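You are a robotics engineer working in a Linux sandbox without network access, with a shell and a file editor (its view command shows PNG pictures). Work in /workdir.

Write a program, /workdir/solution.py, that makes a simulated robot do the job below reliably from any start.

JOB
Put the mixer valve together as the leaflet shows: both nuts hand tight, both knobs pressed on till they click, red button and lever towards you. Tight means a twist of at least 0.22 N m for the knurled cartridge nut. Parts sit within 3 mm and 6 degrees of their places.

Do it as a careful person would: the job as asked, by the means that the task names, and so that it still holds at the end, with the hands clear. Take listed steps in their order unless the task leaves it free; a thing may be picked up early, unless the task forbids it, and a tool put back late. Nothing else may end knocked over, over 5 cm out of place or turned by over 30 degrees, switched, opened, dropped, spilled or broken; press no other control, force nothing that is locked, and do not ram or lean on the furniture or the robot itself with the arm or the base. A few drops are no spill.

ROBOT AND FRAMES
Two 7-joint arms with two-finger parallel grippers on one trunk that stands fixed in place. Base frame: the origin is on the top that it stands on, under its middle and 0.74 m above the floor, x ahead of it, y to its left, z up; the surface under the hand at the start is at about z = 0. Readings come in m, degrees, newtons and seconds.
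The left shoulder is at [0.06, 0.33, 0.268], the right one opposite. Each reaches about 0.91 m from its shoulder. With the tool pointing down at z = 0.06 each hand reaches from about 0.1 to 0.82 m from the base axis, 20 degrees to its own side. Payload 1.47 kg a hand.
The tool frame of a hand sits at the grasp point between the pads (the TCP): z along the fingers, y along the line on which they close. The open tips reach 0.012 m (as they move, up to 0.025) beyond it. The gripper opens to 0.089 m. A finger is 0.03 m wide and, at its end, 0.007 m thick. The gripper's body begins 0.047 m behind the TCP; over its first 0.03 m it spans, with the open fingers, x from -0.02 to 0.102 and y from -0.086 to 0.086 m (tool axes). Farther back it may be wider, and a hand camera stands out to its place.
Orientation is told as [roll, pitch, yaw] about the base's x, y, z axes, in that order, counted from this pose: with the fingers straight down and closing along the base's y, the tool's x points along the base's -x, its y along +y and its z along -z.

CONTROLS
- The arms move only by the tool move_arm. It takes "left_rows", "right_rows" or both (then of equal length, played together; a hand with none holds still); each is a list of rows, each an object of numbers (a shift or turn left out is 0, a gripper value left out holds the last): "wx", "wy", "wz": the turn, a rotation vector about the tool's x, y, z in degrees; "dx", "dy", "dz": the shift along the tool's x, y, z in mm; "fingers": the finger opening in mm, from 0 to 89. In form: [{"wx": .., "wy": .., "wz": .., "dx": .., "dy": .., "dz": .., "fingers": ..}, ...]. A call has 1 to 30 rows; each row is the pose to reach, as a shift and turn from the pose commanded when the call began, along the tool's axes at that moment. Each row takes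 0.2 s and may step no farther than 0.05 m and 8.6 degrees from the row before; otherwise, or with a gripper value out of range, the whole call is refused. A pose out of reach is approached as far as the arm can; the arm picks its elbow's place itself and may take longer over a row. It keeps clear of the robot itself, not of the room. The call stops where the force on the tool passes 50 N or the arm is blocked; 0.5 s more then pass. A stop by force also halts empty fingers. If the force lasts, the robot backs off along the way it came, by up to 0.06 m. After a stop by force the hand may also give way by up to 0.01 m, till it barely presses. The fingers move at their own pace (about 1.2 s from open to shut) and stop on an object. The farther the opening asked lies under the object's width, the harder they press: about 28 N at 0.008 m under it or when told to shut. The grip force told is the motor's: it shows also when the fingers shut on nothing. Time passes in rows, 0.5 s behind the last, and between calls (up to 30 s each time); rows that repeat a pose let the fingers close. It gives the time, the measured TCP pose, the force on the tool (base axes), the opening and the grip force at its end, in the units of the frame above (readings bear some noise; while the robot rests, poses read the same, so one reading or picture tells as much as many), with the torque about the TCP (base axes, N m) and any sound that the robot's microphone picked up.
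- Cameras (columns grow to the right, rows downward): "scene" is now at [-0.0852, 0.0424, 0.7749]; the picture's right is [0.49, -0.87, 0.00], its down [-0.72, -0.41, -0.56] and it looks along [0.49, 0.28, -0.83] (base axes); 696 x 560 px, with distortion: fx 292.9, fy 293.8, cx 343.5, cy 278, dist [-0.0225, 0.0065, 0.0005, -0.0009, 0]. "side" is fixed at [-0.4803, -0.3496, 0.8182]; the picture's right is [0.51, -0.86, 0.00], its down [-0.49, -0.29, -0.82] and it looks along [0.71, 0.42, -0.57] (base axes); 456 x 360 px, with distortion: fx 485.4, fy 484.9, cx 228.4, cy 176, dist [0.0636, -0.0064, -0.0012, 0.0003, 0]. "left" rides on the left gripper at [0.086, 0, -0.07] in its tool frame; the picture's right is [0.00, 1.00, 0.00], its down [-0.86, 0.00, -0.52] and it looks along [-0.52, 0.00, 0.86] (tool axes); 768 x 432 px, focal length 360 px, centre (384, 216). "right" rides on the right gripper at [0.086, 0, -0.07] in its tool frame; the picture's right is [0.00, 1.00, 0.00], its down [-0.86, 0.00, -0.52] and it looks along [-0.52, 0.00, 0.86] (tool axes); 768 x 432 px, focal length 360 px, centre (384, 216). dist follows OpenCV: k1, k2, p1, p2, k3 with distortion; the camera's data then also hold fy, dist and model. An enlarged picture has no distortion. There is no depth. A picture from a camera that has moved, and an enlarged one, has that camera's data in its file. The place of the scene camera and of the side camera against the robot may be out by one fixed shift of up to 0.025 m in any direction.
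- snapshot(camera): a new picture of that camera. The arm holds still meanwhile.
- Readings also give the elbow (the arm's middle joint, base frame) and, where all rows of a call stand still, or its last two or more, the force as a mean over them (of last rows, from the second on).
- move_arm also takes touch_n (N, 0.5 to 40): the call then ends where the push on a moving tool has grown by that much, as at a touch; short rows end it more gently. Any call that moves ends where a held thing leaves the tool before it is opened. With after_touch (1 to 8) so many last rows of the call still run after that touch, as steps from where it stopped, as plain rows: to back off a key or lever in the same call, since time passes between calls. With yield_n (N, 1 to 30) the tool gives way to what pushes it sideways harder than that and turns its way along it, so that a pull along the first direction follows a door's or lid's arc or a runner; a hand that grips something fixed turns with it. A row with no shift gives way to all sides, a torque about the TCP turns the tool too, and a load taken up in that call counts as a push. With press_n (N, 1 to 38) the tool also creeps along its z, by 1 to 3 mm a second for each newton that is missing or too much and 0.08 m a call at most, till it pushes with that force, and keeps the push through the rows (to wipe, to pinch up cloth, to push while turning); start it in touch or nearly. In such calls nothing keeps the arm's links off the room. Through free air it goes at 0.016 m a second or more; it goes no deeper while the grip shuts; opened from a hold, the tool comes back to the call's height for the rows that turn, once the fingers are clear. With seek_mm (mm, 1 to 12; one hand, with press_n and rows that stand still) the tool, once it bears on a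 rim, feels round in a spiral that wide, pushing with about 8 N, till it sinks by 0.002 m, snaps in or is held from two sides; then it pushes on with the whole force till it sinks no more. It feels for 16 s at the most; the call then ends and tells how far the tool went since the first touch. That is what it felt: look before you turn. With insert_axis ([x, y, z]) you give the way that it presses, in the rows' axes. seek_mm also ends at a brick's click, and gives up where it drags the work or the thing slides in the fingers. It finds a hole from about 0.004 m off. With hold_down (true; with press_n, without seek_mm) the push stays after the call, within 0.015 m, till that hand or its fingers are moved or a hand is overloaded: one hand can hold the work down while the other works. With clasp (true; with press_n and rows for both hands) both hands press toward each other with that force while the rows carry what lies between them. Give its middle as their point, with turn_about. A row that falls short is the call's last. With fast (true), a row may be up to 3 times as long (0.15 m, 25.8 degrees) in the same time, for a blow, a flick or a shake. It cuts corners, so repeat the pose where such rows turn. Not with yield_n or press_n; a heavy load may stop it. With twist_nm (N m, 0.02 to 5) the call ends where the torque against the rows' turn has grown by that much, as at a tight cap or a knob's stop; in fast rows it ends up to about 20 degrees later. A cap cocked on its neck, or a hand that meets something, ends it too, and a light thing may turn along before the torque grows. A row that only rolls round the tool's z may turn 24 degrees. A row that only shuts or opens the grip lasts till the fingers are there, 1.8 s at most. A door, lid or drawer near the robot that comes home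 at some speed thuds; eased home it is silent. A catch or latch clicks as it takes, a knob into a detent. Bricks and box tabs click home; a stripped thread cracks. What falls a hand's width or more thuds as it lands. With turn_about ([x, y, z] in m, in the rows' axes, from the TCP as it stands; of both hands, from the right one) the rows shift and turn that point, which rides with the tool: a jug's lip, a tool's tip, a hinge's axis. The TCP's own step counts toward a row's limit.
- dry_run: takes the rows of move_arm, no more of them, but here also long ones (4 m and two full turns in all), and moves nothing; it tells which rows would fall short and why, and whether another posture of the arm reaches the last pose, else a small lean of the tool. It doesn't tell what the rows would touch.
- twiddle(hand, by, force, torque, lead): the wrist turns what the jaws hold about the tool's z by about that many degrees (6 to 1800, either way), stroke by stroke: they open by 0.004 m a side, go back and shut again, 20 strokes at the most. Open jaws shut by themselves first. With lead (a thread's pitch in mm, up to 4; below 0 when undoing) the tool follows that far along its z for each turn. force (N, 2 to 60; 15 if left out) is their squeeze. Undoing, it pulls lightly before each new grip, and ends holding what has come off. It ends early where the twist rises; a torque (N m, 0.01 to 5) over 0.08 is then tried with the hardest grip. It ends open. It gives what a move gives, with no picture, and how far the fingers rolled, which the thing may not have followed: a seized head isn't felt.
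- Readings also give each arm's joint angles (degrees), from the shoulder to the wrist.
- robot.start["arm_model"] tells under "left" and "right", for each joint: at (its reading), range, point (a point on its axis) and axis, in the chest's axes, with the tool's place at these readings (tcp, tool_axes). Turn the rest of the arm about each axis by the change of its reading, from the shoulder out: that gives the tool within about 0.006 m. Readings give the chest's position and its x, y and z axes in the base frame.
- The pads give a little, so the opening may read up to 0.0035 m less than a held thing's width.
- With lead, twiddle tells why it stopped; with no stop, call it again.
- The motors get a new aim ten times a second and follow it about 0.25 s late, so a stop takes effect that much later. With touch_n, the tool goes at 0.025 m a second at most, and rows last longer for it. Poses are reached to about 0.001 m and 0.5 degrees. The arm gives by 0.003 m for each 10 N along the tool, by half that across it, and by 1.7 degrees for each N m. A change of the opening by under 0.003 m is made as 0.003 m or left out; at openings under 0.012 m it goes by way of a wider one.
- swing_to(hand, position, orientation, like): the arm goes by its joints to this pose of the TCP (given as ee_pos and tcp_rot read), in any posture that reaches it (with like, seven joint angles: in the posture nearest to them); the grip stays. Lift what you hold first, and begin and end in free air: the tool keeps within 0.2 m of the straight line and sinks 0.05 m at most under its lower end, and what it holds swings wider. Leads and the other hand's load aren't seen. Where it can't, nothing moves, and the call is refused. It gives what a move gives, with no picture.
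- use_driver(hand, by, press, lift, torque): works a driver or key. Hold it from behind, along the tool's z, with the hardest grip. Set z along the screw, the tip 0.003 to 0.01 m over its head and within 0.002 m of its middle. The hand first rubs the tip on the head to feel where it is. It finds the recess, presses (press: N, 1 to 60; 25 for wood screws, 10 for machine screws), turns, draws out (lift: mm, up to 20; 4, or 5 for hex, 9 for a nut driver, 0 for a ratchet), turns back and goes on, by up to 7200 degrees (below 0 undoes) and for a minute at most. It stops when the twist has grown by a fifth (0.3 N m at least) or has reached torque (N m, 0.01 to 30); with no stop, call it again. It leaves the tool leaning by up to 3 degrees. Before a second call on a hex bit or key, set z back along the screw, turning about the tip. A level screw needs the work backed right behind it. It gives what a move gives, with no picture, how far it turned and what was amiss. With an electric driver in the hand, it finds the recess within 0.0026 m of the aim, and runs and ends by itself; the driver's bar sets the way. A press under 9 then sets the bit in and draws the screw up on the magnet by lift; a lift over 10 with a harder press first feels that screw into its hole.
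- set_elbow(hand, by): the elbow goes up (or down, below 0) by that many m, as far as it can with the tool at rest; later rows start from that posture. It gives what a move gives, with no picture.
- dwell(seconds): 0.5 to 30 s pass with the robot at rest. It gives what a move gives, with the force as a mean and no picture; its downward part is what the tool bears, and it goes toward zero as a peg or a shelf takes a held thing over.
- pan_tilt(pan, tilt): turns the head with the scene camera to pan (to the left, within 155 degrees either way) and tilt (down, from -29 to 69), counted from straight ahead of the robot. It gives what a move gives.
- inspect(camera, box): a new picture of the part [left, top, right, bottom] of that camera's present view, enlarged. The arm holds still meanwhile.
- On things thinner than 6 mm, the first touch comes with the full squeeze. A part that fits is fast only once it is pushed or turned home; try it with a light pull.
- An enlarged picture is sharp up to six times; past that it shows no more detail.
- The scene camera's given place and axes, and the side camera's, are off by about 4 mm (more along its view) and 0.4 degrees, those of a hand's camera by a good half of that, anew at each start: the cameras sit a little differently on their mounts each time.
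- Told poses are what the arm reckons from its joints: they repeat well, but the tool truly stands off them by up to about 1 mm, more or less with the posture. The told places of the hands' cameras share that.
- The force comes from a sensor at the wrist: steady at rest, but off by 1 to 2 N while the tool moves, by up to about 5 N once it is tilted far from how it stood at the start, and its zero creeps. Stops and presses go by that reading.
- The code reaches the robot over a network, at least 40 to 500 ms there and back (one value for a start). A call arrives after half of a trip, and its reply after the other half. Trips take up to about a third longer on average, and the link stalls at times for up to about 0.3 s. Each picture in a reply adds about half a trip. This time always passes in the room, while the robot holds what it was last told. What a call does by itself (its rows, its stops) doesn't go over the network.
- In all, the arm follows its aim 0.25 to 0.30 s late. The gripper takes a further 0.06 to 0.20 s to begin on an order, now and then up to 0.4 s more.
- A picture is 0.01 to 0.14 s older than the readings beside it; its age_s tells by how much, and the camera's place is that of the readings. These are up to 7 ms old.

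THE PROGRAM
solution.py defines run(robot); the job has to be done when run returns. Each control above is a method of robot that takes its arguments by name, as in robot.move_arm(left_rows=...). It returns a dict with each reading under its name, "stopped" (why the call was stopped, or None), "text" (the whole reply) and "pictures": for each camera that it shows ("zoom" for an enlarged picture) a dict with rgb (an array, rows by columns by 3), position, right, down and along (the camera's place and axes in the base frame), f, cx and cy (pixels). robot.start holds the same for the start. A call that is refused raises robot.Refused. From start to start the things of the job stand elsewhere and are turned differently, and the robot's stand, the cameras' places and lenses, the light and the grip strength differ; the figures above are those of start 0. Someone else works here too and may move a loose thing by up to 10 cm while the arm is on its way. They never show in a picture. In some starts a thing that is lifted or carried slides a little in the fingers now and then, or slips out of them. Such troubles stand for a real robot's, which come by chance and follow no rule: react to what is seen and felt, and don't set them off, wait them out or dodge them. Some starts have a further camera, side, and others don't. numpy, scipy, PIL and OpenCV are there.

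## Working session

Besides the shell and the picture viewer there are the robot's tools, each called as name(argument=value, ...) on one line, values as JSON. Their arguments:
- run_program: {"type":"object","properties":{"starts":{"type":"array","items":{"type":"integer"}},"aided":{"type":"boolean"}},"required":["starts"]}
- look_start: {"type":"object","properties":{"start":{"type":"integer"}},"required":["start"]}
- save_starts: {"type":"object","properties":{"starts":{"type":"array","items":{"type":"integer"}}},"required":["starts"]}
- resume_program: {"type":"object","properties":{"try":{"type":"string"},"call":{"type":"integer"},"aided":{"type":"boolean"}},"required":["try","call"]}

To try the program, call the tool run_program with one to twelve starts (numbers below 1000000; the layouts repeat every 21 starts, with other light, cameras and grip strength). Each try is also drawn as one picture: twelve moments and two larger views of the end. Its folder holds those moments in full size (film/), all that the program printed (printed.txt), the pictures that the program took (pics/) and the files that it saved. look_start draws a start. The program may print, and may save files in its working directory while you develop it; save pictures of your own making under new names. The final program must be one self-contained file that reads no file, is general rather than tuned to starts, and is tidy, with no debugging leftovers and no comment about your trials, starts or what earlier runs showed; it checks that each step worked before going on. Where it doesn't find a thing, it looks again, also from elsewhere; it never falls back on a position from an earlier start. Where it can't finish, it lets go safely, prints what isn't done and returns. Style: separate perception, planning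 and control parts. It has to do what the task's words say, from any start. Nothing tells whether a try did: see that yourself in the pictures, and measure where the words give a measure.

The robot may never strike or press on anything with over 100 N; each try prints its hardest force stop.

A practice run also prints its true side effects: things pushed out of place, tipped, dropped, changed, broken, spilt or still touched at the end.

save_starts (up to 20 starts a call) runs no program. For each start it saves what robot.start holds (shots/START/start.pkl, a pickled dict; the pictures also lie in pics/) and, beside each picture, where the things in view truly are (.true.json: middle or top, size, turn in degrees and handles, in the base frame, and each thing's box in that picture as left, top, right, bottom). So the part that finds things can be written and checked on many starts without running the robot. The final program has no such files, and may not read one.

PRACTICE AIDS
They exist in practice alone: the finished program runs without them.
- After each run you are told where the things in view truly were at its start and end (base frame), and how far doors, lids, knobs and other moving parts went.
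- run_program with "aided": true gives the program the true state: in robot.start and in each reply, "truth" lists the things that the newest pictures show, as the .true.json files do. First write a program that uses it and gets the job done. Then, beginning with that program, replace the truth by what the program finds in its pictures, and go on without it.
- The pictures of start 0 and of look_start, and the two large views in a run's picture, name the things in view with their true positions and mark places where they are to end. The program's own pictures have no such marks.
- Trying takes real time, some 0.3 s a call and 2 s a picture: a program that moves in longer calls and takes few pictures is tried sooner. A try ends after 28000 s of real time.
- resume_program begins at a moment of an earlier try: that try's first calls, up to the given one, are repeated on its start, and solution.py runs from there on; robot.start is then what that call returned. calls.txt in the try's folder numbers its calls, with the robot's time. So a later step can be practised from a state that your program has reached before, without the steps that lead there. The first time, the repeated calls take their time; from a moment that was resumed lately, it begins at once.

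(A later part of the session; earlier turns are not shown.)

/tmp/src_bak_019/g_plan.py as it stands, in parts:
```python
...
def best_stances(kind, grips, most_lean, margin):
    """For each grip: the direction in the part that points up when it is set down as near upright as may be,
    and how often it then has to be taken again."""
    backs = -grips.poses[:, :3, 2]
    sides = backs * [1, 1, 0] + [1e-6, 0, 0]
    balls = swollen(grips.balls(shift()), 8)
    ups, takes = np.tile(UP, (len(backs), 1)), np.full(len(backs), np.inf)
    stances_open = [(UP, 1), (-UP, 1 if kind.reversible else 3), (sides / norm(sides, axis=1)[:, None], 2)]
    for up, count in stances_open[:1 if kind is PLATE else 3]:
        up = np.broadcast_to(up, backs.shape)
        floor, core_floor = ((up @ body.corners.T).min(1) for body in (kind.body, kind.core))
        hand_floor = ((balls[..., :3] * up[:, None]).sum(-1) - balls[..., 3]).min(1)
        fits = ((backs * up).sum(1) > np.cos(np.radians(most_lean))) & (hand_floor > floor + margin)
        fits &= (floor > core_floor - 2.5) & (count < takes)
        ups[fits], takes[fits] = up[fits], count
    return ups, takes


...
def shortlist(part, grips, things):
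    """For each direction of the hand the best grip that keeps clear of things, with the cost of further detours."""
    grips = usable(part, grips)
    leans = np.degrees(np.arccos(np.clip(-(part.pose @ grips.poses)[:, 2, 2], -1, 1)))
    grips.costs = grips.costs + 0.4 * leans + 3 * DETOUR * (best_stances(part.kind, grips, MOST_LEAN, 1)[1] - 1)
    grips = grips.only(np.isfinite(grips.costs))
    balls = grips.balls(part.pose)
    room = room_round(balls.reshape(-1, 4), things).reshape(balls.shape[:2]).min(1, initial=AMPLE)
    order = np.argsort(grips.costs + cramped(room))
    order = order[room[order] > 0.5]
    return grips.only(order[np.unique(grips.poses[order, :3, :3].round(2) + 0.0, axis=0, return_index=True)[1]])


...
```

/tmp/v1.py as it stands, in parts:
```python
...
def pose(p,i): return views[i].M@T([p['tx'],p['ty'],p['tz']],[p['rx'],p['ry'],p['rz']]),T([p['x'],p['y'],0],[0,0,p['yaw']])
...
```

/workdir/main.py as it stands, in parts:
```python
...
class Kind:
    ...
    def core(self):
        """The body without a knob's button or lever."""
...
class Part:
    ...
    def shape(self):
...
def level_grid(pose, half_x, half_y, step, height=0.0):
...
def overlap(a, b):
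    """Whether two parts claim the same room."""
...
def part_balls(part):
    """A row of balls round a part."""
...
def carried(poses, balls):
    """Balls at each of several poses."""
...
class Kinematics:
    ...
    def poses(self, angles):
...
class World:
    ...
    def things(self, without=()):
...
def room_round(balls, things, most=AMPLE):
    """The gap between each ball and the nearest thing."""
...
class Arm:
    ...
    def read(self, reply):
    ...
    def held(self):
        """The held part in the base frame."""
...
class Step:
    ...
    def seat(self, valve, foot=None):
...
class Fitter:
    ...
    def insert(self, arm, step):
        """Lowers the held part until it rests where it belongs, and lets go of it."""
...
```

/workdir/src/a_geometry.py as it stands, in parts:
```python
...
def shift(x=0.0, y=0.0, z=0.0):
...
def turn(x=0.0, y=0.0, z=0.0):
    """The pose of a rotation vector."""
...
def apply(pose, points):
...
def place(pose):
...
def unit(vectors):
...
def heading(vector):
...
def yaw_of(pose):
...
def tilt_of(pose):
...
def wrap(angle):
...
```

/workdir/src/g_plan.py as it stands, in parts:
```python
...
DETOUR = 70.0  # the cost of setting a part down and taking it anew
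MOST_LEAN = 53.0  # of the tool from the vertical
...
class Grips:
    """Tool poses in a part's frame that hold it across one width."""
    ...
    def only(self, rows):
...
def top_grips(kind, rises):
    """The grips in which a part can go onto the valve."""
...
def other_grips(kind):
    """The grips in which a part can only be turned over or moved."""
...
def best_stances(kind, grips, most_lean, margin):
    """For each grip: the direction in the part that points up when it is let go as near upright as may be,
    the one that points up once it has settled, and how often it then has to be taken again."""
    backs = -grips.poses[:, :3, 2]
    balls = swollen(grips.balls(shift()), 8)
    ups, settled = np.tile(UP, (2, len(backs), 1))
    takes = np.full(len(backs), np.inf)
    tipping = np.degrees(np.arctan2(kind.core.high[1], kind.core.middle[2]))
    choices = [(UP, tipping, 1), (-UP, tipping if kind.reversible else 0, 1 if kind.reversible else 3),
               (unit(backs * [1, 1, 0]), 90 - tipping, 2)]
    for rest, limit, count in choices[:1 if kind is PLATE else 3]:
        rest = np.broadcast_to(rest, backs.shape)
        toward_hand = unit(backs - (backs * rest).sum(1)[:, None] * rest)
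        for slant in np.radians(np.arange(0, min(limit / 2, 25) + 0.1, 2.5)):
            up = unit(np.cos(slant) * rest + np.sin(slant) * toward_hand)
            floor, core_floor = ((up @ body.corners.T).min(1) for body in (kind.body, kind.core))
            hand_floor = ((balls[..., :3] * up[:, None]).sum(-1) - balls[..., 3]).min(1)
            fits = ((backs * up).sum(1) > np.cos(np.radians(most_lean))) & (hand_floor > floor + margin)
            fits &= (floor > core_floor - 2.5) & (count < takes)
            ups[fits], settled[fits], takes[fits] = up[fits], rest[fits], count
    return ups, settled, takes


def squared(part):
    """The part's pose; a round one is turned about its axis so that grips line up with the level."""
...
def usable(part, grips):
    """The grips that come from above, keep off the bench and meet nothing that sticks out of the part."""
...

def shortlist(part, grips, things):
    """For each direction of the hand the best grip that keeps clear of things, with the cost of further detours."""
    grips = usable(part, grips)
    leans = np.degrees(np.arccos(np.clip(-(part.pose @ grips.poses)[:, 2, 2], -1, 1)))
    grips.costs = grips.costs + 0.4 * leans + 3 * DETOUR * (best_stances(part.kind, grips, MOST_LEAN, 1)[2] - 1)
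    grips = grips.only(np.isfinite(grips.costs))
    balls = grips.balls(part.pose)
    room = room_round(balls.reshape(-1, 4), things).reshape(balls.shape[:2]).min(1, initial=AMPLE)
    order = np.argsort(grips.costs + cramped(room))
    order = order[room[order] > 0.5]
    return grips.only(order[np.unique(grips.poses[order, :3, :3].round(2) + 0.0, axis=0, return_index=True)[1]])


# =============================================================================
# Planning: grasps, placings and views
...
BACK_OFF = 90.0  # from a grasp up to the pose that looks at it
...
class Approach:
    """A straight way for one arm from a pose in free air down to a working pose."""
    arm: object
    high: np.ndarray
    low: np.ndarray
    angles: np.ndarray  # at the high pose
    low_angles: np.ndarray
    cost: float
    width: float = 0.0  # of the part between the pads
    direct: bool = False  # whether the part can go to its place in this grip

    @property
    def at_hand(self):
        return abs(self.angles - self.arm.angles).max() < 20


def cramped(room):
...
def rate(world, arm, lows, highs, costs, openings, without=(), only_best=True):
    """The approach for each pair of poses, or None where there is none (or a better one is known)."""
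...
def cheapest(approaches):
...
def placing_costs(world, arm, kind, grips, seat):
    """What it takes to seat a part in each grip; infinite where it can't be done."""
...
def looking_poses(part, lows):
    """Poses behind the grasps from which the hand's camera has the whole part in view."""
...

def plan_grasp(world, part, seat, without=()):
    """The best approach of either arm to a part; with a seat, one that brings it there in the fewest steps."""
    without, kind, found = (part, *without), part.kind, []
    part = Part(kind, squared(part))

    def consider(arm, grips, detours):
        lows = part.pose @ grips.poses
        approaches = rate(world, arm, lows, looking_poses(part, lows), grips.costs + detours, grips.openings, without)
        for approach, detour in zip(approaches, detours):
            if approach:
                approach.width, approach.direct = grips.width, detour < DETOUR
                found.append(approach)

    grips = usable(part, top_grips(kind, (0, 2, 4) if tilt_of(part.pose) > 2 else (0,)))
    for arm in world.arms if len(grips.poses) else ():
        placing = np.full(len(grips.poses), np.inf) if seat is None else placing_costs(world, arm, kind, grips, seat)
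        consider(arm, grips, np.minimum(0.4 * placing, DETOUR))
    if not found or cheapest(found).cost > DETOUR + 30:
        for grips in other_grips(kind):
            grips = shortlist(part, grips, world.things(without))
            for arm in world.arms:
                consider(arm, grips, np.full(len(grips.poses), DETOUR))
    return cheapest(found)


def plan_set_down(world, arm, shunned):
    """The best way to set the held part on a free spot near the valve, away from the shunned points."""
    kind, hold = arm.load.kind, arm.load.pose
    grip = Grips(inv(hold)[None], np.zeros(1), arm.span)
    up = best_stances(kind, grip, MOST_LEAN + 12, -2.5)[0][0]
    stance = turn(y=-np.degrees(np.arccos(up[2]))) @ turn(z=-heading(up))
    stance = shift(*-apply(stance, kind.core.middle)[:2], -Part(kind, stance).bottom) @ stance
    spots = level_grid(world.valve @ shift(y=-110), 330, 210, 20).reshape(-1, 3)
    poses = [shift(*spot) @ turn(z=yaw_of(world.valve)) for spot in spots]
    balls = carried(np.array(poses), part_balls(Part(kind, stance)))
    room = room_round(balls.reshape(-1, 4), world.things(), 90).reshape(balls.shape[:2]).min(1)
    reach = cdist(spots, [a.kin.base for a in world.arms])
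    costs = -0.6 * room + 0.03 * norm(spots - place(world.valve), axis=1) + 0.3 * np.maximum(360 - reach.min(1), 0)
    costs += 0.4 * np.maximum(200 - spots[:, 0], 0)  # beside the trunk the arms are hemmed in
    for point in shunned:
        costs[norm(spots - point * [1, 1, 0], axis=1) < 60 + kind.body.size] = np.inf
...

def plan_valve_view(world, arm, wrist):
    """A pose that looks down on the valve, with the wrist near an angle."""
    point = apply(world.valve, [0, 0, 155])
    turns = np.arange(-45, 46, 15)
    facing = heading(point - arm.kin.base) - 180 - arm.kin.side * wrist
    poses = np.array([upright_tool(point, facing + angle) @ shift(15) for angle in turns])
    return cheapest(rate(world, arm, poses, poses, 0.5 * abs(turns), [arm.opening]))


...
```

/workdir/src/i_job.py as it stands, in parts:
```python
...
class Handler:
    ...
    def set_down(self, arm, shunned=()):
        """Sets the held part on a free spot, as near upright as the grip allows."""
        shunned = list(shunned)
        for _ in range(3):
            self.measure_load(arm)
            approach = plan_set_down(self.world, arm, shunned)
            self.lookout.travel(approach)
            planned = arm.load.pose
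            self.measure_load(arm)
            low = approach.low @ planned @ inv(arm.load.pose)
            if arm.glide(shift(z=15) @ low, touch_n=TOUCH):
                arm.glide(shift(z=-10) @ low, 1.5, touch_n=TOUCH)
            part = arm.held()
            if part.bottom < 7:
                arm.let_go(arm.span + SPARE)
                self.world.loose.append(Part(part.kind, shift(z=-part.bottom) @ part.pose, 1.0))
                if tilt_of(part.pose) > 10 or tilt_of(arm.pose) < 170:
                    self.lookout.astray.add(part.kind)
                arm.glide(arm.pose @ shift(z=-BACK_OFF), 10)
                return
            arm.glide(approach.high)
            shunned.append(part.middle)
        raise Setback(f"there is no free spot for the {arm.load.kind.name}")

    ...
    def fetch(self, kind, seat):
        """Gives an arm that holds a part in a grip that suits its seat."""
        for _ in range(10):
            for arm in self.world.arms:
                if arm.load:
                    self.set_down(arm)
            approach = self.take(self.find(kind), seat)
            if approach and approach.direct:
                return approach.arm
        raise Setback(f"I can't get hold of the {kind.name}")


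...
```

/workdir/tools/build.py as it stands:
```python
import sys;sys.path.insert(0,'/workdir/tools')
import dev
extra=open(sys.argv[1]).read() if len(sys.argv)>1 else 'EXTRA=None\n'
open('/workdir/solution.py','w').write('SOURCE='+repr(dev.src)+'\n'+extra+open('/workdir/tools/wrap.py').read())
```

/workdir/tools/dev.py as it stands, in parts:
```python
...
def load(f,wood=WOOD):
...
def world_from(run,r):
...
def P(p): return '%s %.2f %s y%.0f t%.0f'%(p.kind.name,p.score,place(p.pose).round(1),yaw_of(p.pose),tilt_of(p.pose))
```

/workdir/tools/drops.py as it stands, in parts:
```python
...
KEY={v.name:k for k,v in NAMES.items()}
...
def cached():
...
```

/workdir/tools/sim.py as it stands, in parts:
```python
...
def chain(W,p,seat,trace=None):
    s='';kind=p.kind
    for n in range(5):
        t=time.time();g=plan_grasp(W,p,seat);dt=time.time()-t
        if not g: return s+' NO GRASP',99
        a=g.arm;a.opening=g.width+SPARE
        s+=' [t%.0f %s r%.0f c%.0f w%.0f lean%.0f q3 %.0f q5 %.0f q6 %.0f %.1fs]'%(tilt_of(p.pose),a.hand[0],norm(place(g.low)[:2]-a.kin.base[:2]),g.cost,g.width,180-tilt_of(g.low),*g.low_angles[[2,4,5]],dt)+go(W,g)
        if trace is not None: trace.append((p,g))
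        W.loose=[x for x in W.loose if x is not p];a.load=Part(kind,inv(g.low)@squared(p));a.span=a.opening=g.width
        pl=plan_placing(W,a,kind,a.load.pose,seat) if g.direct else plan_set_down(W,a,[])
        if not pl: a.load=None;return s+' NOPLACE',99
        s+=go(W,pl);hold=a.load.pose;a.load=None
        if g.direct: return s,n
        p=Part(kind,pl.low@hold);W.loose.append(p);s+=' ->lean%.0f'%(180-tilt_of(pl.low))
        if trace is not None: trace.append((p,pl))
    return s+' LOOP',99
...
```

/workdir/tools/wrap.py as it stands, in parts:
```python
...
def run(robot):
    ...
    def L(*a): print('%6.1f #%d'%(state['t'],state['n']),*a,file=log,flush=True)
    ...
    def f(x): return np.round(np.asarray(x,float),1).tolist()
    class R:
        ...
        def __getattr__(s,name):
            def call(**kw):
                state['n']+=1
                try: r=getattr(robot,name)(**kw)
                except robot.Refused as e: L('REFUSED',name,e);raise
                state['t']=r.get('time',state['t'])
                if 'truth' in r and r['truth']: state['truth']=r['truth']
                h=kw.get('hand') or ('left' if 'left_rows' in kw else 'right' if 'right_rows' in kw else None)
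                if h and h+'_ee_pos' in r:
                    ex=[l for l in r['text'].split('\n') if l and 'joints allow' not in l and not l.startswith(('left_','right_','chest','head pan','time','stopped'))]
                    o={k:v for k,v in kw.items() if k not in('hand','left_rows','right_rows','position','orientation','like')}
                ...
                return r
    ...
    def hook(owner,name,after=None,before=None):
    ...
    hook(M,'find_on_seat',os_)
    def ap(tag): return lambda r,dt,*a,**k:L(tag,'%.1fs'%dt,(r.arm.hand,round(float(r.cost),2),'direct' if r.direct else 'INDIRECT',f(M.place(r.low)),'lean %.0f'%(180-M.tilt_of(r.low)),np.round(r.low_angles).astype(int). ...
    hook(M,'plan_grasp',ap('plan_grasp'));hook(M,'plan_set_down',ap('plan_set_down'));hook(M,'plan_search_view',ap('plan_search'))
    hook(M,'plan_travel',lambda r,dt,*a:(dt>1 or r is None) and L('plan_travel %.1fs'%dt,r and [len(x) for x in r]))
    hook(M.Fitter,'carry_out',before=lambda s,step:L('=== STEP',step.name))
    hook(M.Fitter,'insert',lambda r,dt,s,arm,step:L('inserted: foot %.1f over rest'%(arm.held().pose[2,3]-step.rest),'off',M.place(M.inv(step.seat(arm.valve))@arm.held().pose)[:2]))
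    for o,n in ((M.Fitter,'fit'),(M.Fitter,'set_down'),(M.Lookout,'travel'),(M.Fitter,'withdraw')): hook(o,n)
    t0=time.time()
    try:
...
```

```bash
cd /workdir; python3 - <<'E'
p='src/g_plan.py';s=open(p).read()
s=s.replace('''    """For each grip: the direction in the part that points up when it is let go as near upright as may be,
    the one that points up once it has settled, and how often it then has to be taken again."""''','''    """For each grip: the direction in the part that points up when it is set down as near upright as may be,
    and how often it then has to be taken again. It may be let go at half the slant at which it would tip over."""''')
s=s.replace('''    ups, settled = np.tile(UP, (2, len(backs), 1))
    takes = np.full(len(backs), np.inf)
''','''    ups, takes = np.tile(UP, (len(backs), 1)), np.full(len(backs), np.inf)
''')
s=s.replace("ups[fits], settled[fits], takes[fits] = up[fits], rest[fits], count\n    return ups, settled, takes","ups[fits], takes[fits] = up[fits], count\n    return ups, takes")
s=s.replace("MOST_LEAN, 1)[2] - 1","MOST_LEAN, 1)[1] - 1")
open(p,'w').write(s)
E
python3 -c "import sys;sys.path.insert(0,'tools');import dev"; (timeout 560 python3 /tmp/r3.py 0 > /tmp/o0.txt 2>&1 &  timeout 560 python3 /tmp/r3.py 1 > /tmp/o1.txt 2>&1; wait); cat /tmp/o0.txt /tmp/o1.txt | sort -n | cut -c1-220
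```

```text
1 temperature e2   [t179 r c292 w41 lean1] ->lean0 [t180 r c286 w41 lean0] ->lean0 [t180 r c284 w41 lean0] ->lean0 [t180 r c284 w41 lean0] ->lean0 [t180 r c284 w41 lean0] ->lean0 LOOP
3 blue e1   [t90 l c333 w62 lean0] ->lean0 [t90 l c297 w24 lean0] ->lean0 [t90 l c281 w24 lean0] ->lean0 [t90 l c281 w24 lean0] ->lean0 [t90 l c281 w24 lean0] ->lean0 LOOP
4 ring e1   NO GRASP
5 plate e1 0.93 t10  [t9 l c54 w56 lean9]
6 white e1   [t90 r c309 w24 lean0] ->lean0 [t90 l c166 w24 lean40] ->lean40 [t10 l c36 w18 lean10]
7 nut e0   [t180 l c291 w35 lean0] ->lean0 [t180 l c288 w35 lean0] ->lean0 [t180 l c288 w35 lean0] ->lean0 [t180 l c288 w35 lean0] ->lean0 [t180 l c288 w35 lean0] ->lean0 LOOP
8 blue e1   [t90 l c131 w24 lean30] ->lean55 [t5 l c36 w18 lean5]
9 lever e1   [t180 l c300 w41 lean0] ->lean0 [t180 l c282 w41 lean0] ->lean0 [t180 l c282 w41 lean0] ->lean0 [t180 l c282 w41 lean0] ->lean0 [t180 l c282 w41 lean0] ->lean0 LOOP
12 sleeve e1   [t90 l c96 w42 lean20] ->lean55 [t165 l c32 w42 lean15]
13 blue e1   [t90 r c159 w24 lean43] ->lean50 [t0 l c45 w18 lean0]
14 lever e18   NO GRASP
16 white e0   [t90 l c322 w62 lean0] ->lean0 [t90 l c103 w24 lean30] ->lean58 [t3 l c40 w18 lean3]
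17 temperature e0   [t90 r c109 w41 lean21] ->lean60 [t10 l c33 w41 lean10]
19 blue e0   [t90 r c173 w18 lean40] ->lean48 [t2 l c37 w18 lean2]
20 lever e1   [t180 r c288 w41 lean0] ->lean0 [t180 r c286 w41 lean0] ->lean0 [t180 r c286 w41 lean0] ->lean0 [t180 r c286 w41 lean0] ->lean0 [t180 r c287 w41 lean0] ->lean0 LOOP
21 ring e1   [t90 r c160 w30 lean25] ->lean55 [t15 l c31 w30 lean15]
22 white e1   [t90 l c177 w18 lean50] ->lean40 [t0 l c38 w18 lean0]
23 nut e1   [t180 r c322 w35 lean0] ->lean0 [t180 r c288 w35 lean0] ->lean0 [t180 r c287 w35 lean0] ->lean0 [t180 r c287 w35 lean0] ->lean0 [t180 r c287 w35 lean0] ->lean0 LOOP
25 blue e1   [t90 r c122 w24 lean30] ->lean58 [t2 l c43 w18 lean2]
26 white e10   [t90 r c301 w24 lean0] ->lean0 [t90 r c285 w24 lean0] ->lean0 [t90 r c285 w24 lean0] ->lean0 [t90 r c285 w24 lean0] ->lean0 [t90 r c285 w24 lean0] ->lean0 LOOP
27 nut e2   [t91 r c120 w35 lean25 q3 35] ->lean55 [t15 r c39 w35 lean15]
29 sleeve e0   [t90 l c167 w42 lean35] ->lean60 [t10 l c32 w42 lean10]
30 lever e2   [t164 r c316 w41 lean15] ->lean43 [t108 r c113 w41 lean40] ->lean55 [t15 r c29 w41 lean15]
31 ring e4   [t0 r c152 w30 lean10] ->lean10 [t0 r c18 w30 lean0]
32 white e1   [t90 l c155 w24 lean30] ->lean55 [t5 l c36 w18 lean5]
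35 blue e1   [t90 r c136 w24 lean30 q3 35] ->lean55 [t5 l c42 w18 lean5]
36 lever e2   [t90 l c80 w41 lean20] ->lean60 [t10 l c30 w41 lean10]
37 ring e1   [t0 r c158 w30 lean10] ->lean10 [t0 r c18 w30 lean0]
38 white e1   [t90 l c118 w24 lean30] ->lean58 [t2 l c37 w18 lean2]
40 temperature e1   [t90 r c119 w41 lean31] ->lean38 [t23 l c32 w41 lean22]
42 blue e1   [t90 l c302 w24 lean0] ->lean0 [t90 l c109 w24 lean30] ->lean55 [t5 l c39 w18 lean5]
44 nut e1   [t180 r c583 w35 lean30] ->lean50 [t100 l c111 w35 lean30] ->lean55 [t15 l c37 w35 lean15]
45 temperature e0   [t0 r c102 w41 lean10] ->lean10 [t0 r c33 w41 lean0]
46 sleeve e0   [t0 r c98 w42 lean10] ->lean10 [t0 r c16 w42 lean0]
47 blue e1   [t90 l c321 w62 lean0] ->lean0 [t90 l c139 w24 lean30 q3 -35] ->lean55 [t5 l c36 w18 lean5]
48 plate e2 0.81 t24  [t24 r c58 w56 lean24]
49 white e1   [t90 r c326 w62 lean0] ->lean0 [t90 r c306 w24 lean0] ->lean0 [t90 r c290 w24 lean0] ->lean0 [t90 r c290 w24 lean0] ->lean0 [t90 r c290 w24 lean0] ->lean0 LOOP
50 nut e1   [t146 l c349 w35 lean31] ->lean57 [t92 l c109 w35 lean27] ->lean55 [t15 l c35 w35 lean15]
51 sleeve e3   [t91 r c131 w42 lean24] ->lean65 [t5 l c33 w42 lean5]
52 lever e0   [t90 l c155 w41 lean45] ->lean35 [t15 l c28 w41 lean15]
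54 plate e1 0.78 t4  [t4 l c17 w56 lean4]
55 white e1   [t90 r c368 w24 lean18] ->lean10 [t90 r c288 w24 lean10] ->lean10 [t90 r c288 w24 lean10] ->lean10 [t90 r c288 w24 lean10] ->lean10 [t90 r c288 w24 lean10] ->lean10 LOOP
57 temperature e2   [t179 l c285 w41 lean1] ->lean0 [t180 l c282 w41 lean0] ->lean0 [t180 l c281 w41 lean0] ->lean0 [t180 l c281 w41 lean0] ->lean0 [t180 l c281 w41 lean0] ->lean0 LOOP
59 blue e1   [t90 l c331 w24 lean10] ->lean10 [t90 l c107 w24 lean30] ->lean55 [t5 l c37 w18 lean5]
61 plate e1 0.82 t5  [t6 r c33 w56 lean6]
62 white e1   [t90 l c330 w62 lean0] ->lean0 [t90 l c103 w24 lean30] ->lean55 [t5 l c36 w18 lean5]
63 nut e1   [t90 r c343 w35 lean30] ->lean0 [t90 l c98 w35 lean20] ->lean55 [t15 l c45 w35 lean15]
64 blue e1   [t91 l c107 w24 lean31] ->lean55 [t5 l c37 w18 lean5]
```

```bash
cd /workdir; python3 - <<'E'
p='src/g_plan.py';s=open(p).read()
s=s.replace("(unit(backs * [1, 1, 0]), 90 - tipping, 2)]","(unit(backs * [1, 1, 0] + [1e-6, 0, 0]), 90 - tipping, 2)]")
open(p,'w').write(s)
E
cat > /tmp/d1.py <<'E'
import sys;sys.path.insert(0,'/workdir/tools')
from sim import *
from drops import cached,vw,KEY
i=int(sys.argv[1]);d=cached()[i];F=pickle.load(open('/tmp/fits%d.pkl'%(i%2),'rb'))
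k=d['kind'];W=world_from(d['run'],d['near']);p=Part(k,*F[i]);W.loose=[x for x in W.loose if not overlap(x,p)]+[p]
st=[s for s in STEPS if s.kind is k][0];tr=[]
print(chain(W,p,st.seat(W.valve),tr))
for p in [tr[0][0] if tr else p]+([tr[-1][0]] if tr else []):
  print('part',P(p),'bottom',p.bottom,'axis',p.pose[:3,2],'valve frame',apply(inv(W.valve),p.middle))
  q=Part(k,squared(p))
  for g in other_grips(k):
    u=usable(q,g);ups,t=best_stances(k,u,MOST_LEAN,1)
    print(' w',g.width,len(g.poses),'usable',len(u.poses),'takes',[(int((t==n).sum())) for n in (1,2,3)])
    sl=shortlist(q,g,W.things([p]));t=best_stances(k,sl,MOST_LEAN,1)[1]
    for j in np.flatnonzero(t==t.min(initial=9))[:8]:
      low=q.pose@sl.poses[j];print('   takes',t[j],'cost %.0f'%sl.costs[j],'z',low[:3,2],'xz %.2f'%low[2,0],[(a.hand,(lambda r:r and round(r.cost))(rate(W,a,low[None],looking_poses(q,low[None]),np.zeros(1),sl.openings,[p])[0])) for a in W.arms])
E
python3 /tmp/d1.py 3 & python3 /tmp/d1.py 49 > /tmp/o1.txt; wait; cat /tmp/o1.txt
```

```text
(' [t90 l r326 c333 w62 lean0 q3 0 q5 -0 q6 21 0.5s] ->lean0 [t90 l r611 c297 w24 lean0 q3 0 q5 -0 q6 47 0.5s] ->lean0 [t90 l r611 c281 w24 lean0 q3 0 q5 -0 q6 47 0.6s] ->lean0 [t90 l r611 c281 w24 lean0 q3 0 q5 -0 q6 47 0.5s] ->lean0 [t90 l r611 c281 w24 lean0 q3 0 q5 -0 q6 47 0.6s] ->lean0 LOOP', 99)
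part blue cartridge 0.81 [360.7 381.4  11.8] y139 t90 bottom -0.21253151984756968 axis [ 0.9  -0.45 -0.  ] valve frame [-155.4  -165.17   11.76]
 w 18.1 73584 usable 109 takes [2, 107, 0]
 w 24.0 92784 usable 926 takes [40, 886, 0]
 w 62.5 288 usable 44 takes [0, 44, 0]
   takes 2.0 cost 248 z [-0.32 -0.63 -0.71] xz 0.71 [('left', 60), ('right', None)]
   takes 2.0 cost 242 z [-0.22 -0.45 -0.87] xz 0.50 [('left', 42), ('right', None)]
   takes 2.0 cost 236 z [-0.12 -0.23 -0.97] xz 0.26 [('left', 33), ('right', None)]
   takes 2.0 cost 230 z [-0.  0. -1.] xz 0.00 [('left', 37), ('right', None)]
   takes 2.0 cost 236 z [ 0.12  0.23 -0.97] xz -0.26 [('left', 41), ('right', 60)]
   takes 2.0 cost 248 z [ 0.31  0.63 -0.71] xz 0.71 [('left', 50), ('right', 85)]
   takes 2.0 cost 242 z [ 0.22  0.45 -0.87] xz -0.50 [('left', 53), ('right', 69)]
   takes 2.0 cost 242 z [ 0.22  0.45 -0.87] xz 0.50 [('left', 52), ('right', 62)]
part blue cartridge 0.00 [663.4 311.4  12. ] y45 t90 bottom -1.7763568394002505e-15 axis [ 0.71 -0.71  0.  ] valve frame [-310.    100.     11.99]
 w 18.1 73584 usable 112 takes [4, 108, 0]
   takes 1.0 cost 43 z [-0.54  0.54 -0.64] xz 0.77 [('left', None), ('right', None)]
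   takes 1.0 cost 47 z [-0.45  0.45 -0.77] xz 0.64 [('left', None), ('right', None)]
 w 24.0 92784 usable 1086 takes [40, 1046, 0]
   takes 1.0 cost 20 z [-0.54  0.54 -0.64] xz 0.77 [('left', None), ('right', None)]
   takes 1.0 cost 38 z [-0.45  0.45 -0.77] xz 0.64 [('left', None), ('right', None)]
   takes 1.0 cost 47 z [-0.59  0.31 -0.74] xz -0.62 [('left', None), ('right', None)]
   takes 1.0 cost 12 z [-0.35  0.35 -0.87] xz -0.50 [('left', None), ('right', None)]
   takes 1.0 cost 46 z [-0.45  0.45 -0.77] xz -0.64 [('left', None), ('right', None)]
   takes 1.0 cost 47 z [-0.31  0.59 -0.74] xz -0.62 [('left', None), ('right', None)]
 w 62.5 288 usable 44 takes [0, 44, 0]
   takes 2.0 cost 248 z [-0.5  -0.5  -0.71] xz 0.71 [('left', None), ('right', None)]
   takes 2.0 cost 242 z [-0.35 -0.35 -0.87] xz 0.50 [('left', None), ('right', None)]
   takes 2.0 cost 236 z [-0.18 -0.18 -0.97] xz 0.26 [('left', 19), ('right', None)]
   takes 2.0 cost 230 z [ 0. -0. -1.] xz -0.00 [('left', 17), ('right', None)]
   takes 2.0 cost 236 z [ 0.18  0.18 -0.97] xz -0.26 [('left', 19), ('right', None)]
   takes 2.0 cost 242 z [ 0.35  0.35 -0.87] xz -0.50 [('left', 24), ('right', None)]
   takes 2.0 cost 248 z [ 0.5   0.5  -0.71] xz 0.71 [('left', 26), ('right', None)]
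   takes 2.0 cost 242 z [ 0.35  0.35 -0.87] xz 0.50 [('left', 21), ('right', None)]
(' [t90 r r625 c326 w62 lean0 q3 0 q5 0 q6 48 0.9s] ->lean0 [t90 r r614 c306 w24 lean0 q3 0 q5 0 q6 47 0.9s] ->lean0 [t90 r r614 c290 w24 lean0 q3 0 q5 0 q6 47 0.9s] ->lean0 [t90 r r614 c290 w24 lean0 q3 0 q5 0 q6 47 0.8s] ->lean0 [t90 r r614 c290 w24 lean0 q3 0 q5 0 q6 47 0.8s] ->lean0 LOOP', 99)
part white cartridge 0.80 [322.9 214.4  11.8] y-152 t90 bottom -0.24267894391475942 axis [ 0.89  0.46 -0.  ] valve frame [-30.32 -94.12  11.72]
 w 18.1 73584 usable 101 takes [2, 99, 0]
   takes 2.0 cost 248 z [ 0.44  0.23 -0.87] xz 0.50 [('left', 78), ('right', 61)]
   takes 2.0 cost 246 z [ 0.3   0.16 -0.94] xz 0.34 [('left', 68), ('right', 51)]
   takes 2.0 cost 248 z [ 0.19  0.37 -0.91] xz 0.33 [('left', 43), ('right', 62)]
   takes 2.0 cost 234 z [ 0.03  0.31 -0.95] xz 0.17 [('left', 52), ('right', 51)]
   takes 2.0 cost 234 z [-0.12  0.23 -0.97] xz 0.00 [('left', 58), ('right', 70)]
   takes 2.0 cost 234 z [-0.12  0.23 -0.97] xz -0.00 [('left', 58), ('right', 37)]
   takes 2.0 cost 234 z [ 0.03  0.31 -0.95] xz -0.17 [('left', 51), ('right', 57)]
   takes 2.0 cost 248 z [ 0.19  0.37 -0.91] xz -0.33 [('left', 42), ('right', 63)]
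 w 24.0 92784 usable 926 takes [40, 886, 0]
   takes 2.0 cost 259 z [ 0.68  0.36 -0.64] xz 0.77 [('left', 76), ('right', 91)]
   takes 2.0 cost 256 z [ 0.57  0.3  -0.77] xz 0.64 [('left', 82), ('right', 62)]
   takes 2.0 cost 257 z [ 0.48  0.47 -0.74] xz 0.62 [('left', 52), ('right', None)]
   takes 2.0 cost 239 z [-0.44 -0.23 -0.87] xz 0.50 [('left', 70), ('right', None)]
   takes 2.0 cost 251 z [ 0.44  0.23 -0.87] xz 0.50 [('left', 80), ('right', 62)]
   takes 2.0 cost 241 z [-0.3  -0.16 -0.94] xz 0.34 [('left', 65), ('right', None)]
   takes 2.0 cost 246 z [ 0.3   0.16 -0.94] xz 0.34 [('left', 74), ('right', 57)]
   takes 2.0 cost 244 z [-0.42  0.06 -0.91] xz 0.33 [('left', 47), ('right', 61)]
 w 62.5 288 usable 44 takes [0, 44, 0]
   takes 2.0 cost 236 z [-0.12  0.23 -0.97] xz 0.26 [('left', 55), ('right', 45)]
   takes 2.0 cost 230 z [-0. -0. -1.] xz -0.00 [('left', 56), ('right', 42)]
   takes 2.0 cost 248 z [ 0.33 -0.63 -0.71] xz 0.71 [('left', None), ('right', None)]
   takes 2.0 cost 236 z [ 0.12 -0.23 -0.97] xz -0.26 [('left', 68), ('right', 39)]
   takes 2.0 cost 242 z [ 0.23 -0.44 -0.87] xz 0.50 [('left', 75), ('right', None)]
   takes 2.0 cost 242 z [ 0.23 -0.44 -0.87] xz -0.50 [('left', 75), ('right', None)]
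   takes 2.0 cost 236 z [ 0.12 -0.23 -0.97] xz 0.26 [('left', 67), ('right', 39)]
   takes 2.0 cost 230 z [-0. -0. -1.] xz -0.00 [('left', 60), ('right', 48)]
part white cartridge 0.00 [471.8  97.7  12. ] y-75 t90 bottom -3.552713678800501e-15 axis [0.97 0.26 0.  ] valve frame [-50.   100.    11.98]
 w 18.1 73584 usable 111 takes [2, 109, 0]
   takes 2.0 cost 259 z [ 0.62  0.17 -0.77] xz 0.64 [('left', 57), ('right', None)]
   takes 2.0 cost 249 z [ 0.54 -0.09 -0.84] xz 0.48 [('left', None), ('right', 51)]
   takes 2.0 cost 247 z [ 0.48  0.13 -0.87] xz 0.50 [('left', 39), ('right', 40)]
   takes 2.0 cost 249 z [ 0.42  0.35 -0.84] xz 0.48 [('left', 26), ('right', None)]
   takes 2.0 cost 248 z [ 0.39 -0.15 -0.91] xz 0.33 [('left', None), ('right', 25)]
   takes 2.0 cost 243 z [ 0.33  0.09 -0.94] xz 0.34 [('left', 36), ('right', 26)]
   takes 2.0 cost 248 z [ 0.27  0.32 -0.91] xz 0.33 [('left', 26), ('right', 44)]
   takes 2.0 cost 231 z [-0.17 -0.05 -0.98] xz 0.17 [('left', 28), ('right', 27)]
 w 24.0 92784 usable 1086 takes [40, 1046, 0]
   takes 1.0 cost 38 z [-0.62 -0.17 -0.77] xz 0.64 [('left', None), ('right', None)]
 w 62.5 288 usable 44 takes [0, 44, 0]
   takes 2.0 cost 236 z [-0.07  0.25 -0.97] xz 0.26 [('left', 39), ('right', 33)]
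   takes 2.0 cost 242 z [ 0.13 -0.48 -0.87] xz 0.50 [('left', None), ('right', None)]
   takes 2.0 cost 230 z [ 0.  0. -1.] xz -0.00 [('left', 32), ('right', 24)]
   takes 2.0 cost 236 z [ 0.07 -0.25 -0.97] xz 0.26 [('left', 34), ('right', 22)]
   takes 2.0 cost 236 z [ 0.07 -0.25 -0.97] xz -0.26 [('left', None), ('right', None)]
   takes 2.0 cost 230 z [ 0. -0. -1.] xz 0.00 [('left', 51), ('right', 44)]
```

```bash
cd /workdir; python3 - <<'E'
p='src/g_plan.py';s=open(p).read()
s=s.replace('''    direct: bool = False  # whether the part can go to its place in this grip
''','''    detours: int = 0  # how often the part has to be set down before it can go to its place
''')
a=s.index('def plan_grasp');b=s.index('def plan_valve_view')
s=s[:a]+'''def plan_grasp(world, part, seat, without=()):
    """The best approach of either arm to a part; with a seat, one that brings it there in the fewest steps."""
    without, kind, found = (part, *without), part.kind, []
    part = Part(kind, squared(part))

    def consider(arm, grips, costs, detours):
        lows = part.pose @ grips.poses
        approaches = rate(world, arm, lows, looking_poses(part, lows), grips.costs + costs, grips.openings, without)
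        for approach, count in zip(approaches, detours):
            if approach:
                approach.width, approach.detours = grips.width, int(count)
                found.append(approach)

    grips = usable(part, top_grips(kind, (0, 2, 4) if tilt_of(part.pose) > 2 else (0,)))
    for arm in world.arms if len(grips.poses) else ():
        placing = np.full(len(grips.poses), np.inf) if seat is None else placing_costs(world, arm, kind, grips, seat)
        consider(arm, grips, np.minimum(0.4 * placing, DETOUR), np.isinf(placing))
    if not found or cheapest(found).cost > DETOUR + 30:
        for grips in other_grips(kind):
            grips, detours = shortlist(part, grips, world.things(without))
            for arm in world.arms:
                consider(arm, grips, DETOUR * (3 * detours - 2), detours)
    return cheapest(found)


def settled(part):
    """A part that was let go on the bench, once it has tipped onto its foot, its side or its top."""
    excess = tilt_of(part.pose) - 90 * round(tilt_of(part.pose) / 90)
    pose = shift(*part.middle) @ turn(*excess * unit(np.cross(part.pose[:3, 2], UP))) @ shift(*-part.middle) @ part.pose
    return Part(part.kind, shift(z=-Part(part.kind, pose).bottom) @ pose, 1.0)


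def free_spots(world, part, shunned):
    """Spots on the bench with room for a part, best first and well apart, each as a pose along the valve."""
    spots = level_grid(world.valve @ shift(y=-110), 330, 210, 20).reshape(-1, 3)
    poses = np.array([shift(*spot) @ turn(z=yaw_of(world.valve)) for spot in spots])
    balls = carried(poses, part_balls(part))
    room = room_round(balls.reshape(-1, 4), world.things(), 90).reshape(balls.shape[:2]).min(1)
    reach = cdist(spots, [arm.kin.base for arm in world.arms]).min(1)
    costs = -0.6 * room + 0.03 * norm(spots - place(world.valve), axis=1) + 0.3 * np.maximum(360 - reach, 0)
    costs += 0.4 * np.maximum(200 - spots[:, 0], 0)  # beside the trunk the arms are hemmed in
    costs[room < 12] = np.inf
    for point in shunned:
        costs[norm(spots - point * [1, 1, 0], axis=1) < 40 + part.kind.body.size] = np.inf
    while np.isfinite(costs).any():
        best = costs.argmin()
        costs[norm(spots - spots[best], axis=1) < 55] = np.inf
        yield poses[best]


def plan_set_down(world, arm, shunned):
    """A way to set the held part on a free spot, away from the shunned points, so that it can well be taken again."""
    kind, hold = arm.load.kind, arm.load.pose
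    grip = Grips(inv(hold)[None], np.zeros(1), arm.span)
    (up,), (takes,) = best_stances(kind, grip, MOST_LEAN + 5, -1)
    stance = turn(y=-np.degrees(np.arccos(up[2]))) @ turn(z=-heading(up))
    stance = shift(*-apply(stance, kind.core.middle)[:2], -Part(kind, stance).bottom) @ stance
    found = []
    for spot in free_spots(world, Part(kind, stance), shunned):
        poses = np.array([spot @ turn(z=spin) @ stance for spin in range(0, 360, 180 if kind is PLATE else 30)])
        facing = 25 * poses[:, :3, 2] @ unit(place(spot) - arm.kin.base)  # the top of a lying part should face the arm
        lows = poses @ inv(hold)
        approach = cheapest(rate(world, arm, lows, lows @ shift(z=-BACK_OFF), facing, grip.openings))
        if approach:
            again = plan_grasp(world, settled(Part(kind, approach.low @ hold)), None)
            approach.cost = 0.5 * approach.cost + 6 * len(found) + (again.cost if again else 1000)
            found.append(approach)
            if len(found) > 11 or len(found) > 2 and again and again.detours <= max(takes - 1, 1):
                break
    return cheapest(found)


'''+s[b:]
a=s.index('def shortlist');b=s.index('# ====',a)
s=s[:a]+'''def shortlist(part, grips, things):
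    """For each direction of the hand the best grip that keeps clear of things, and the detours that follow it."""
    grips = usable(part, grips)
    grips.costs = grips.costs + 0.4 * np.degrees(np.arccos(np.clip(-(part.pose @ grips.poses)[:, 2, 2], -1, 1)))
    detours = best_stances(part.kind, grips, MOST_LEAN, 1)[1]
    balls = grips.balls(part.pose)
    room = room_round(balls.reshape(-1, 4), things).reshape(balls.shape[:2]).min(1, initial=AMPLE)
    order = np.argsort(grips.costs + 3 * DETOUR * detours + cramped(room))
    order = order[(room[order] > 0.5) & np.isfinite(detours[order])]
    order = order[np.unique(grips.poses[order, :3, :3].round(2) + 0.0, axis=0, return_index=True)[1]]
    return grips.only(order), detours[order]


'''+s[b:]
open(p,'w').write(s)
p='src/i_job.py';s=open(p).read()
s=s.replace("if approach and approach.direct:","if approach and not approach.detours:")
s=s.replace("self.world.loose.append(Part(part.kind, shift(z=-part.bottom) @ part.pose, 1.0))","self.world.loose.append(settled(part))")
open(p,'w').write(s)
p='tools/sim.py';s=open(p).read()
s=s.replace("g.direct","(not g.detours)").replace("p=Part(kind,pl.low@hold);","p=settled(Part(kind,pl.low@hold));")
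open(p,'w').write(s)
E
python3 -c "import sys;sys.path.insert(0,'tools');import dev"; (timeout 560 python3 /tmp/r3.py 0 > /tmp/o0.txt 2>&1 &  timeout 560 python3 /tmp/r3.py 1 > /tmp/o1.txt 2>&1; wait); cat /tmp/o0.txt /tmp/o1.txt | sort -n | cut -c1-220
```

```text
1 temperature e2   [t179 r c304 w41 lean19] ->lean55 [t90 l c104 w41 lean20] ->lean57 [t0 l c30 w41 lean0]
3 blue e1   [t90 l c333 w62 lean0] ->lean0 [t90 l c135 w24 lean30 q3 -35] ->lean55 [t0 l c36 w18 lean0]
4 ring e1   NO GRASP
5 plate e1 0.93 t10  [t9 l c54 w56 lean9]
6 white e1   [t90 r c309 w24 lean0] ->lean0 [t90 l c107 w24 lean30] ->lean55 [t0 l c39 w18 lean0]
7 nut e0   [t180 l c333 w35 lean30] ->lean55 [t90 l c110 w35 lean30] ->lean35 [t0 l c39 w35 lean0]
8 blue e1   [t90 l c131 w24 lean30] ->lean55 [t0 l c40 w18 lean0]
9 lever e1   [t180 l c308 w41 lean20] ->lean58 [t90 l c104 w41 lean25] ->lean57 [t0 l c33 w41 lean0]
12 sleeve e1   [t90 l c96 w42 lean20] ->lean55 [t180 l c31 w42 lean0]
13 blue e1   [t90 r c159 w24 lean43] ->lean50 [t0 l c45 w18 lean0]
14 lever e18   NO GRASP
16 white e0   [t90 l c322 w62 lean0] ->lean0 [t90 r c120 w24 lean30] ->lean55 [t0 l c39 w18 lean0]
17 temperature e0   [t90 r c109 w41 lean21] ->lean57 [t0 l c33 w41 lean0]
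19 blue e0   [t90 r c173 w18 lean40] ->lean48 [t0 l c41 w18 lean0]
20 lever e1   [t180 r c317 w41 lean20] ->lean55 [t90 l c150 w41 lean42] ->lean32 [t0 l c31 w41 lean0]
21 ring e1   [t90 r c160 w30 lean25] ->lean50 [t0 l c32 w30 lean0]
22 white e1   [t90 l c177 w18 lean50] ->lean40 [t0 l c38 w18 lean0]
23 nut e1   [t180 r c364 w35 lean30] ->lean55 [t90 l c103 w35 lean20] ->lean55 [t0 l c40 w35 lean0]
25 blue e1   [t90 r c122 w24 lean30] ->lean55 [t0 l c44 w18 lean0]
26 white e10   [t90 r c301 w24 lean0] ->lean0 [t90 l c106 w24 lean30] ->lean55 [t0 l c39 w18 lean0]
27 nut e2   [t91 r c120 w35 lean25 q3 35] ->lean52 [t0 r c40 w35 lean0]
29 sleeve e0   [t90 l c167 w42 lean35] ->lean57 [t0 l c36 w42 lean0]
30 lever e2   [t164 r c316 w41 lean15] ->lean43 [t90 l c100 w41 lean20] ->lean50 [t0 l c30 w41 lean0]
31 ring e4   [t0 r c152 w30 lean10] ->lean10 [t0 r c18 w30 lean0]
32 white e1   [t90 l c155 w24 lean30] ->lean55 [t0 l c39 w18 lean0]
35 blue e1   [t90 r c136 w24 lean30 q3 35] ->lean55 [t0 l c44 w18 lean0]
36 lever e2   [t90 l c80 w41 lean20] ->lean50 [t0 l c30 w41 lean0]
37 ring e1   [t0 r c158 w30 lean10] ->lean10 [t0 r c18 w30 lean0]
38 white e1   [t90 l c118 w24 lean30] ->lean55 [t0 l c40 w18 lean0]
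40 temperature e1   [t90 r c119 w41 lean31] ->lean35 [t0 l c29 w41 lean0]
42 blue e1   [t90 l c302 w24 lean0] ->lean0 [t90 l c113 w24 lean30] ->lean55 [t0 l c40 w18 lean0]
44 nut e1   [t180 r c583 w35 lean30] ->lean30 [t180 r c323 w35 lean30] ->lean55 [t90 l c104 w35 lean20] ->lean55 [t0 l c40 w35 lean0]
45 temperature e0   [t0 r c102 w41 lean10] ->lean10 [t0 l c35 w41 lean0]
46 sleeve e0   [t0 r c98 w42 lean10] ->lean10 [t0 r c21 w42 lean0]
47 blue e1   [t90 l c321 w62 lean0] ->lean0 [t90 l c123 w24 lean30] ->lean55 [t0 l c37 w18 lean0]
48 plate e2 0.81 t24  [t24 r c58 w56 lean24]
49 white e1   [t90 r c326 w62 lean0] ->lean0 [t90 l c106 w24 lean30] ->lean55 [t0 l c36 w18 lean0]
50 nut e1   [t146 l c349 w35 lean31] ->lean55 [t90 l c115 w35 lean30] ->lean35 [t0 l c39 w35 lean0]
51 sleeve e3   [t91 r c131 w42 lean24] ->lean57 [t0 l c35 w42 lean0]
52 lever e0   [t90 l c155 w41 lean45] ->lean32 [t0 l c28 w41 lean0]
54 plate e1 0.78 t4  [t4 l c17 w56 lean4]
55 white e1   [t90 r c368 w24 lean18] ->lean10 [t90 l c114 w24 lean30] ->lean55 [t0 l c38 w18 lean0]
57 temperature e2   [t179 l c306 w41 lean19] ->lean58 [t90 l c100 w41 lean25] ->lean52 [t0 l c28 w41 lean0]
59 blue e1   [t90 l c331 w24 lean10] ->lean10 [t90 r c122 w24 lean30] ->lean55 [t0 l c40 w18 lean0]
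61 plate e1 0.82 t5  [t6 r c33 w56 lean6]
62 white e1   [t90 l c330 w62 lean0] ->lean0 [t90 l c129 w24 lean30 q3 -35] ->lean55 [t0 l c36 w18 lean0]
63 nut e1   [t90 r c343 w35 lean30] ->lean0 [t90 l c98 w35 lean20] ->lean55 [t0 l c40 w35 lean0]
64 blue e1   [t91 l c107 w24 lean31] ->lean55 [t0 l c36 w18 lean0]
```

```bash
cd /workdir; python3 - <<'E'
p='tools/wrap.py';s=open(p).read()
s=s.replace("""('direct' if r.direct""","""(XX""")
s=s.replace("'direct' if r.direct else 'INDIRECT'","'detours %d'%r.detours")
s=s.replace("hook(M,'plan_search_view',ap('plan_search'))","hook(M,'plan_search_view',ap('plan_search'));hook(M,'plan_part_view',ap('plan_part_view'));hook(M,'plan_fastening',ap('plan_fastening'))")
s=s.replace("""    def ap(tag): return lambda r,dt,*a,**k:L(""","""    def ap(tag): return lambda r,dt,*a,**k:(tag!='plan_grasp' or not state.get('sd')) and L(""")
s=s.replace("hook(M,'plan_set_down',ap('plan_set_down'))","hook(M,'plan_set_down',lambda r,dt,*a:(state.update(sd=0),ap('plan_set_down')(r,dt)),before=lambda *a:state.update(sd=1))")
a=s.index("    hook(M.Fitter,'insert'");b=s.index("    t0=time.time()")
s=s[:a]+"""    lg=M.Arm.let_go
    def let_go(s,o):
        if s.load: L('let go',P(s.held()),'bottom %.1f'%s.held().bottom)
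        lg(s,o)
    M.Arm.let_go=let_go
    hook(M,'find_fallen',lambda r,dt,*a:L('fallen %.1fs'%dt,P(r),'mid',f(r.middle)))
    hook(M,'find_fallen_plate',lambda r,dt,*a:L('fallen %.1fs'%dt,P(r),'mid',f(r.middle)))
    for o,n in ((M.Fitter,'fit'),(M.Handler,'set_down'),(M.Lookout,'travel'),(M.Fitter,'withdraw'),(M.Fitter,'insert')): hook(o,n)
    hook(M.Handler,'set_down',before=lambda s,arm,*a:print('%.0f'%state['t'],'set_down',arm.load.kind.name))
    hook(M.Lookout,'search',before=lambda s:print('%.0f'%state['t'],'search',end='; '))
"""+s[b:]
s=s.replace("                if 'truth' in r and","                if name=='twiddle' and not state.get('tk'): state['tk']=1;L('keys',[k for k in r if not k.startswith(('left','right'))])\n                if r.get('heard'): L('HEARD',r['heard'])\n                if 'truth' in r and")
open(p,'w').write(s)
E
python3 tools/build.py; grep -n "XX\|detours" tools/wrap.py | cut -c1-200
```

```text
78:    def ap(tag): return lambda r,dt,*a,**k:(tag!='plan_grasp' or not state.get('sd')) and L(tag,'%.1fs'%dt,(r.arm.hand,round(float(r.cost),2),'detours %d'%r.detours,f(M.place(r.low)),'lean %.0f'%(1
```

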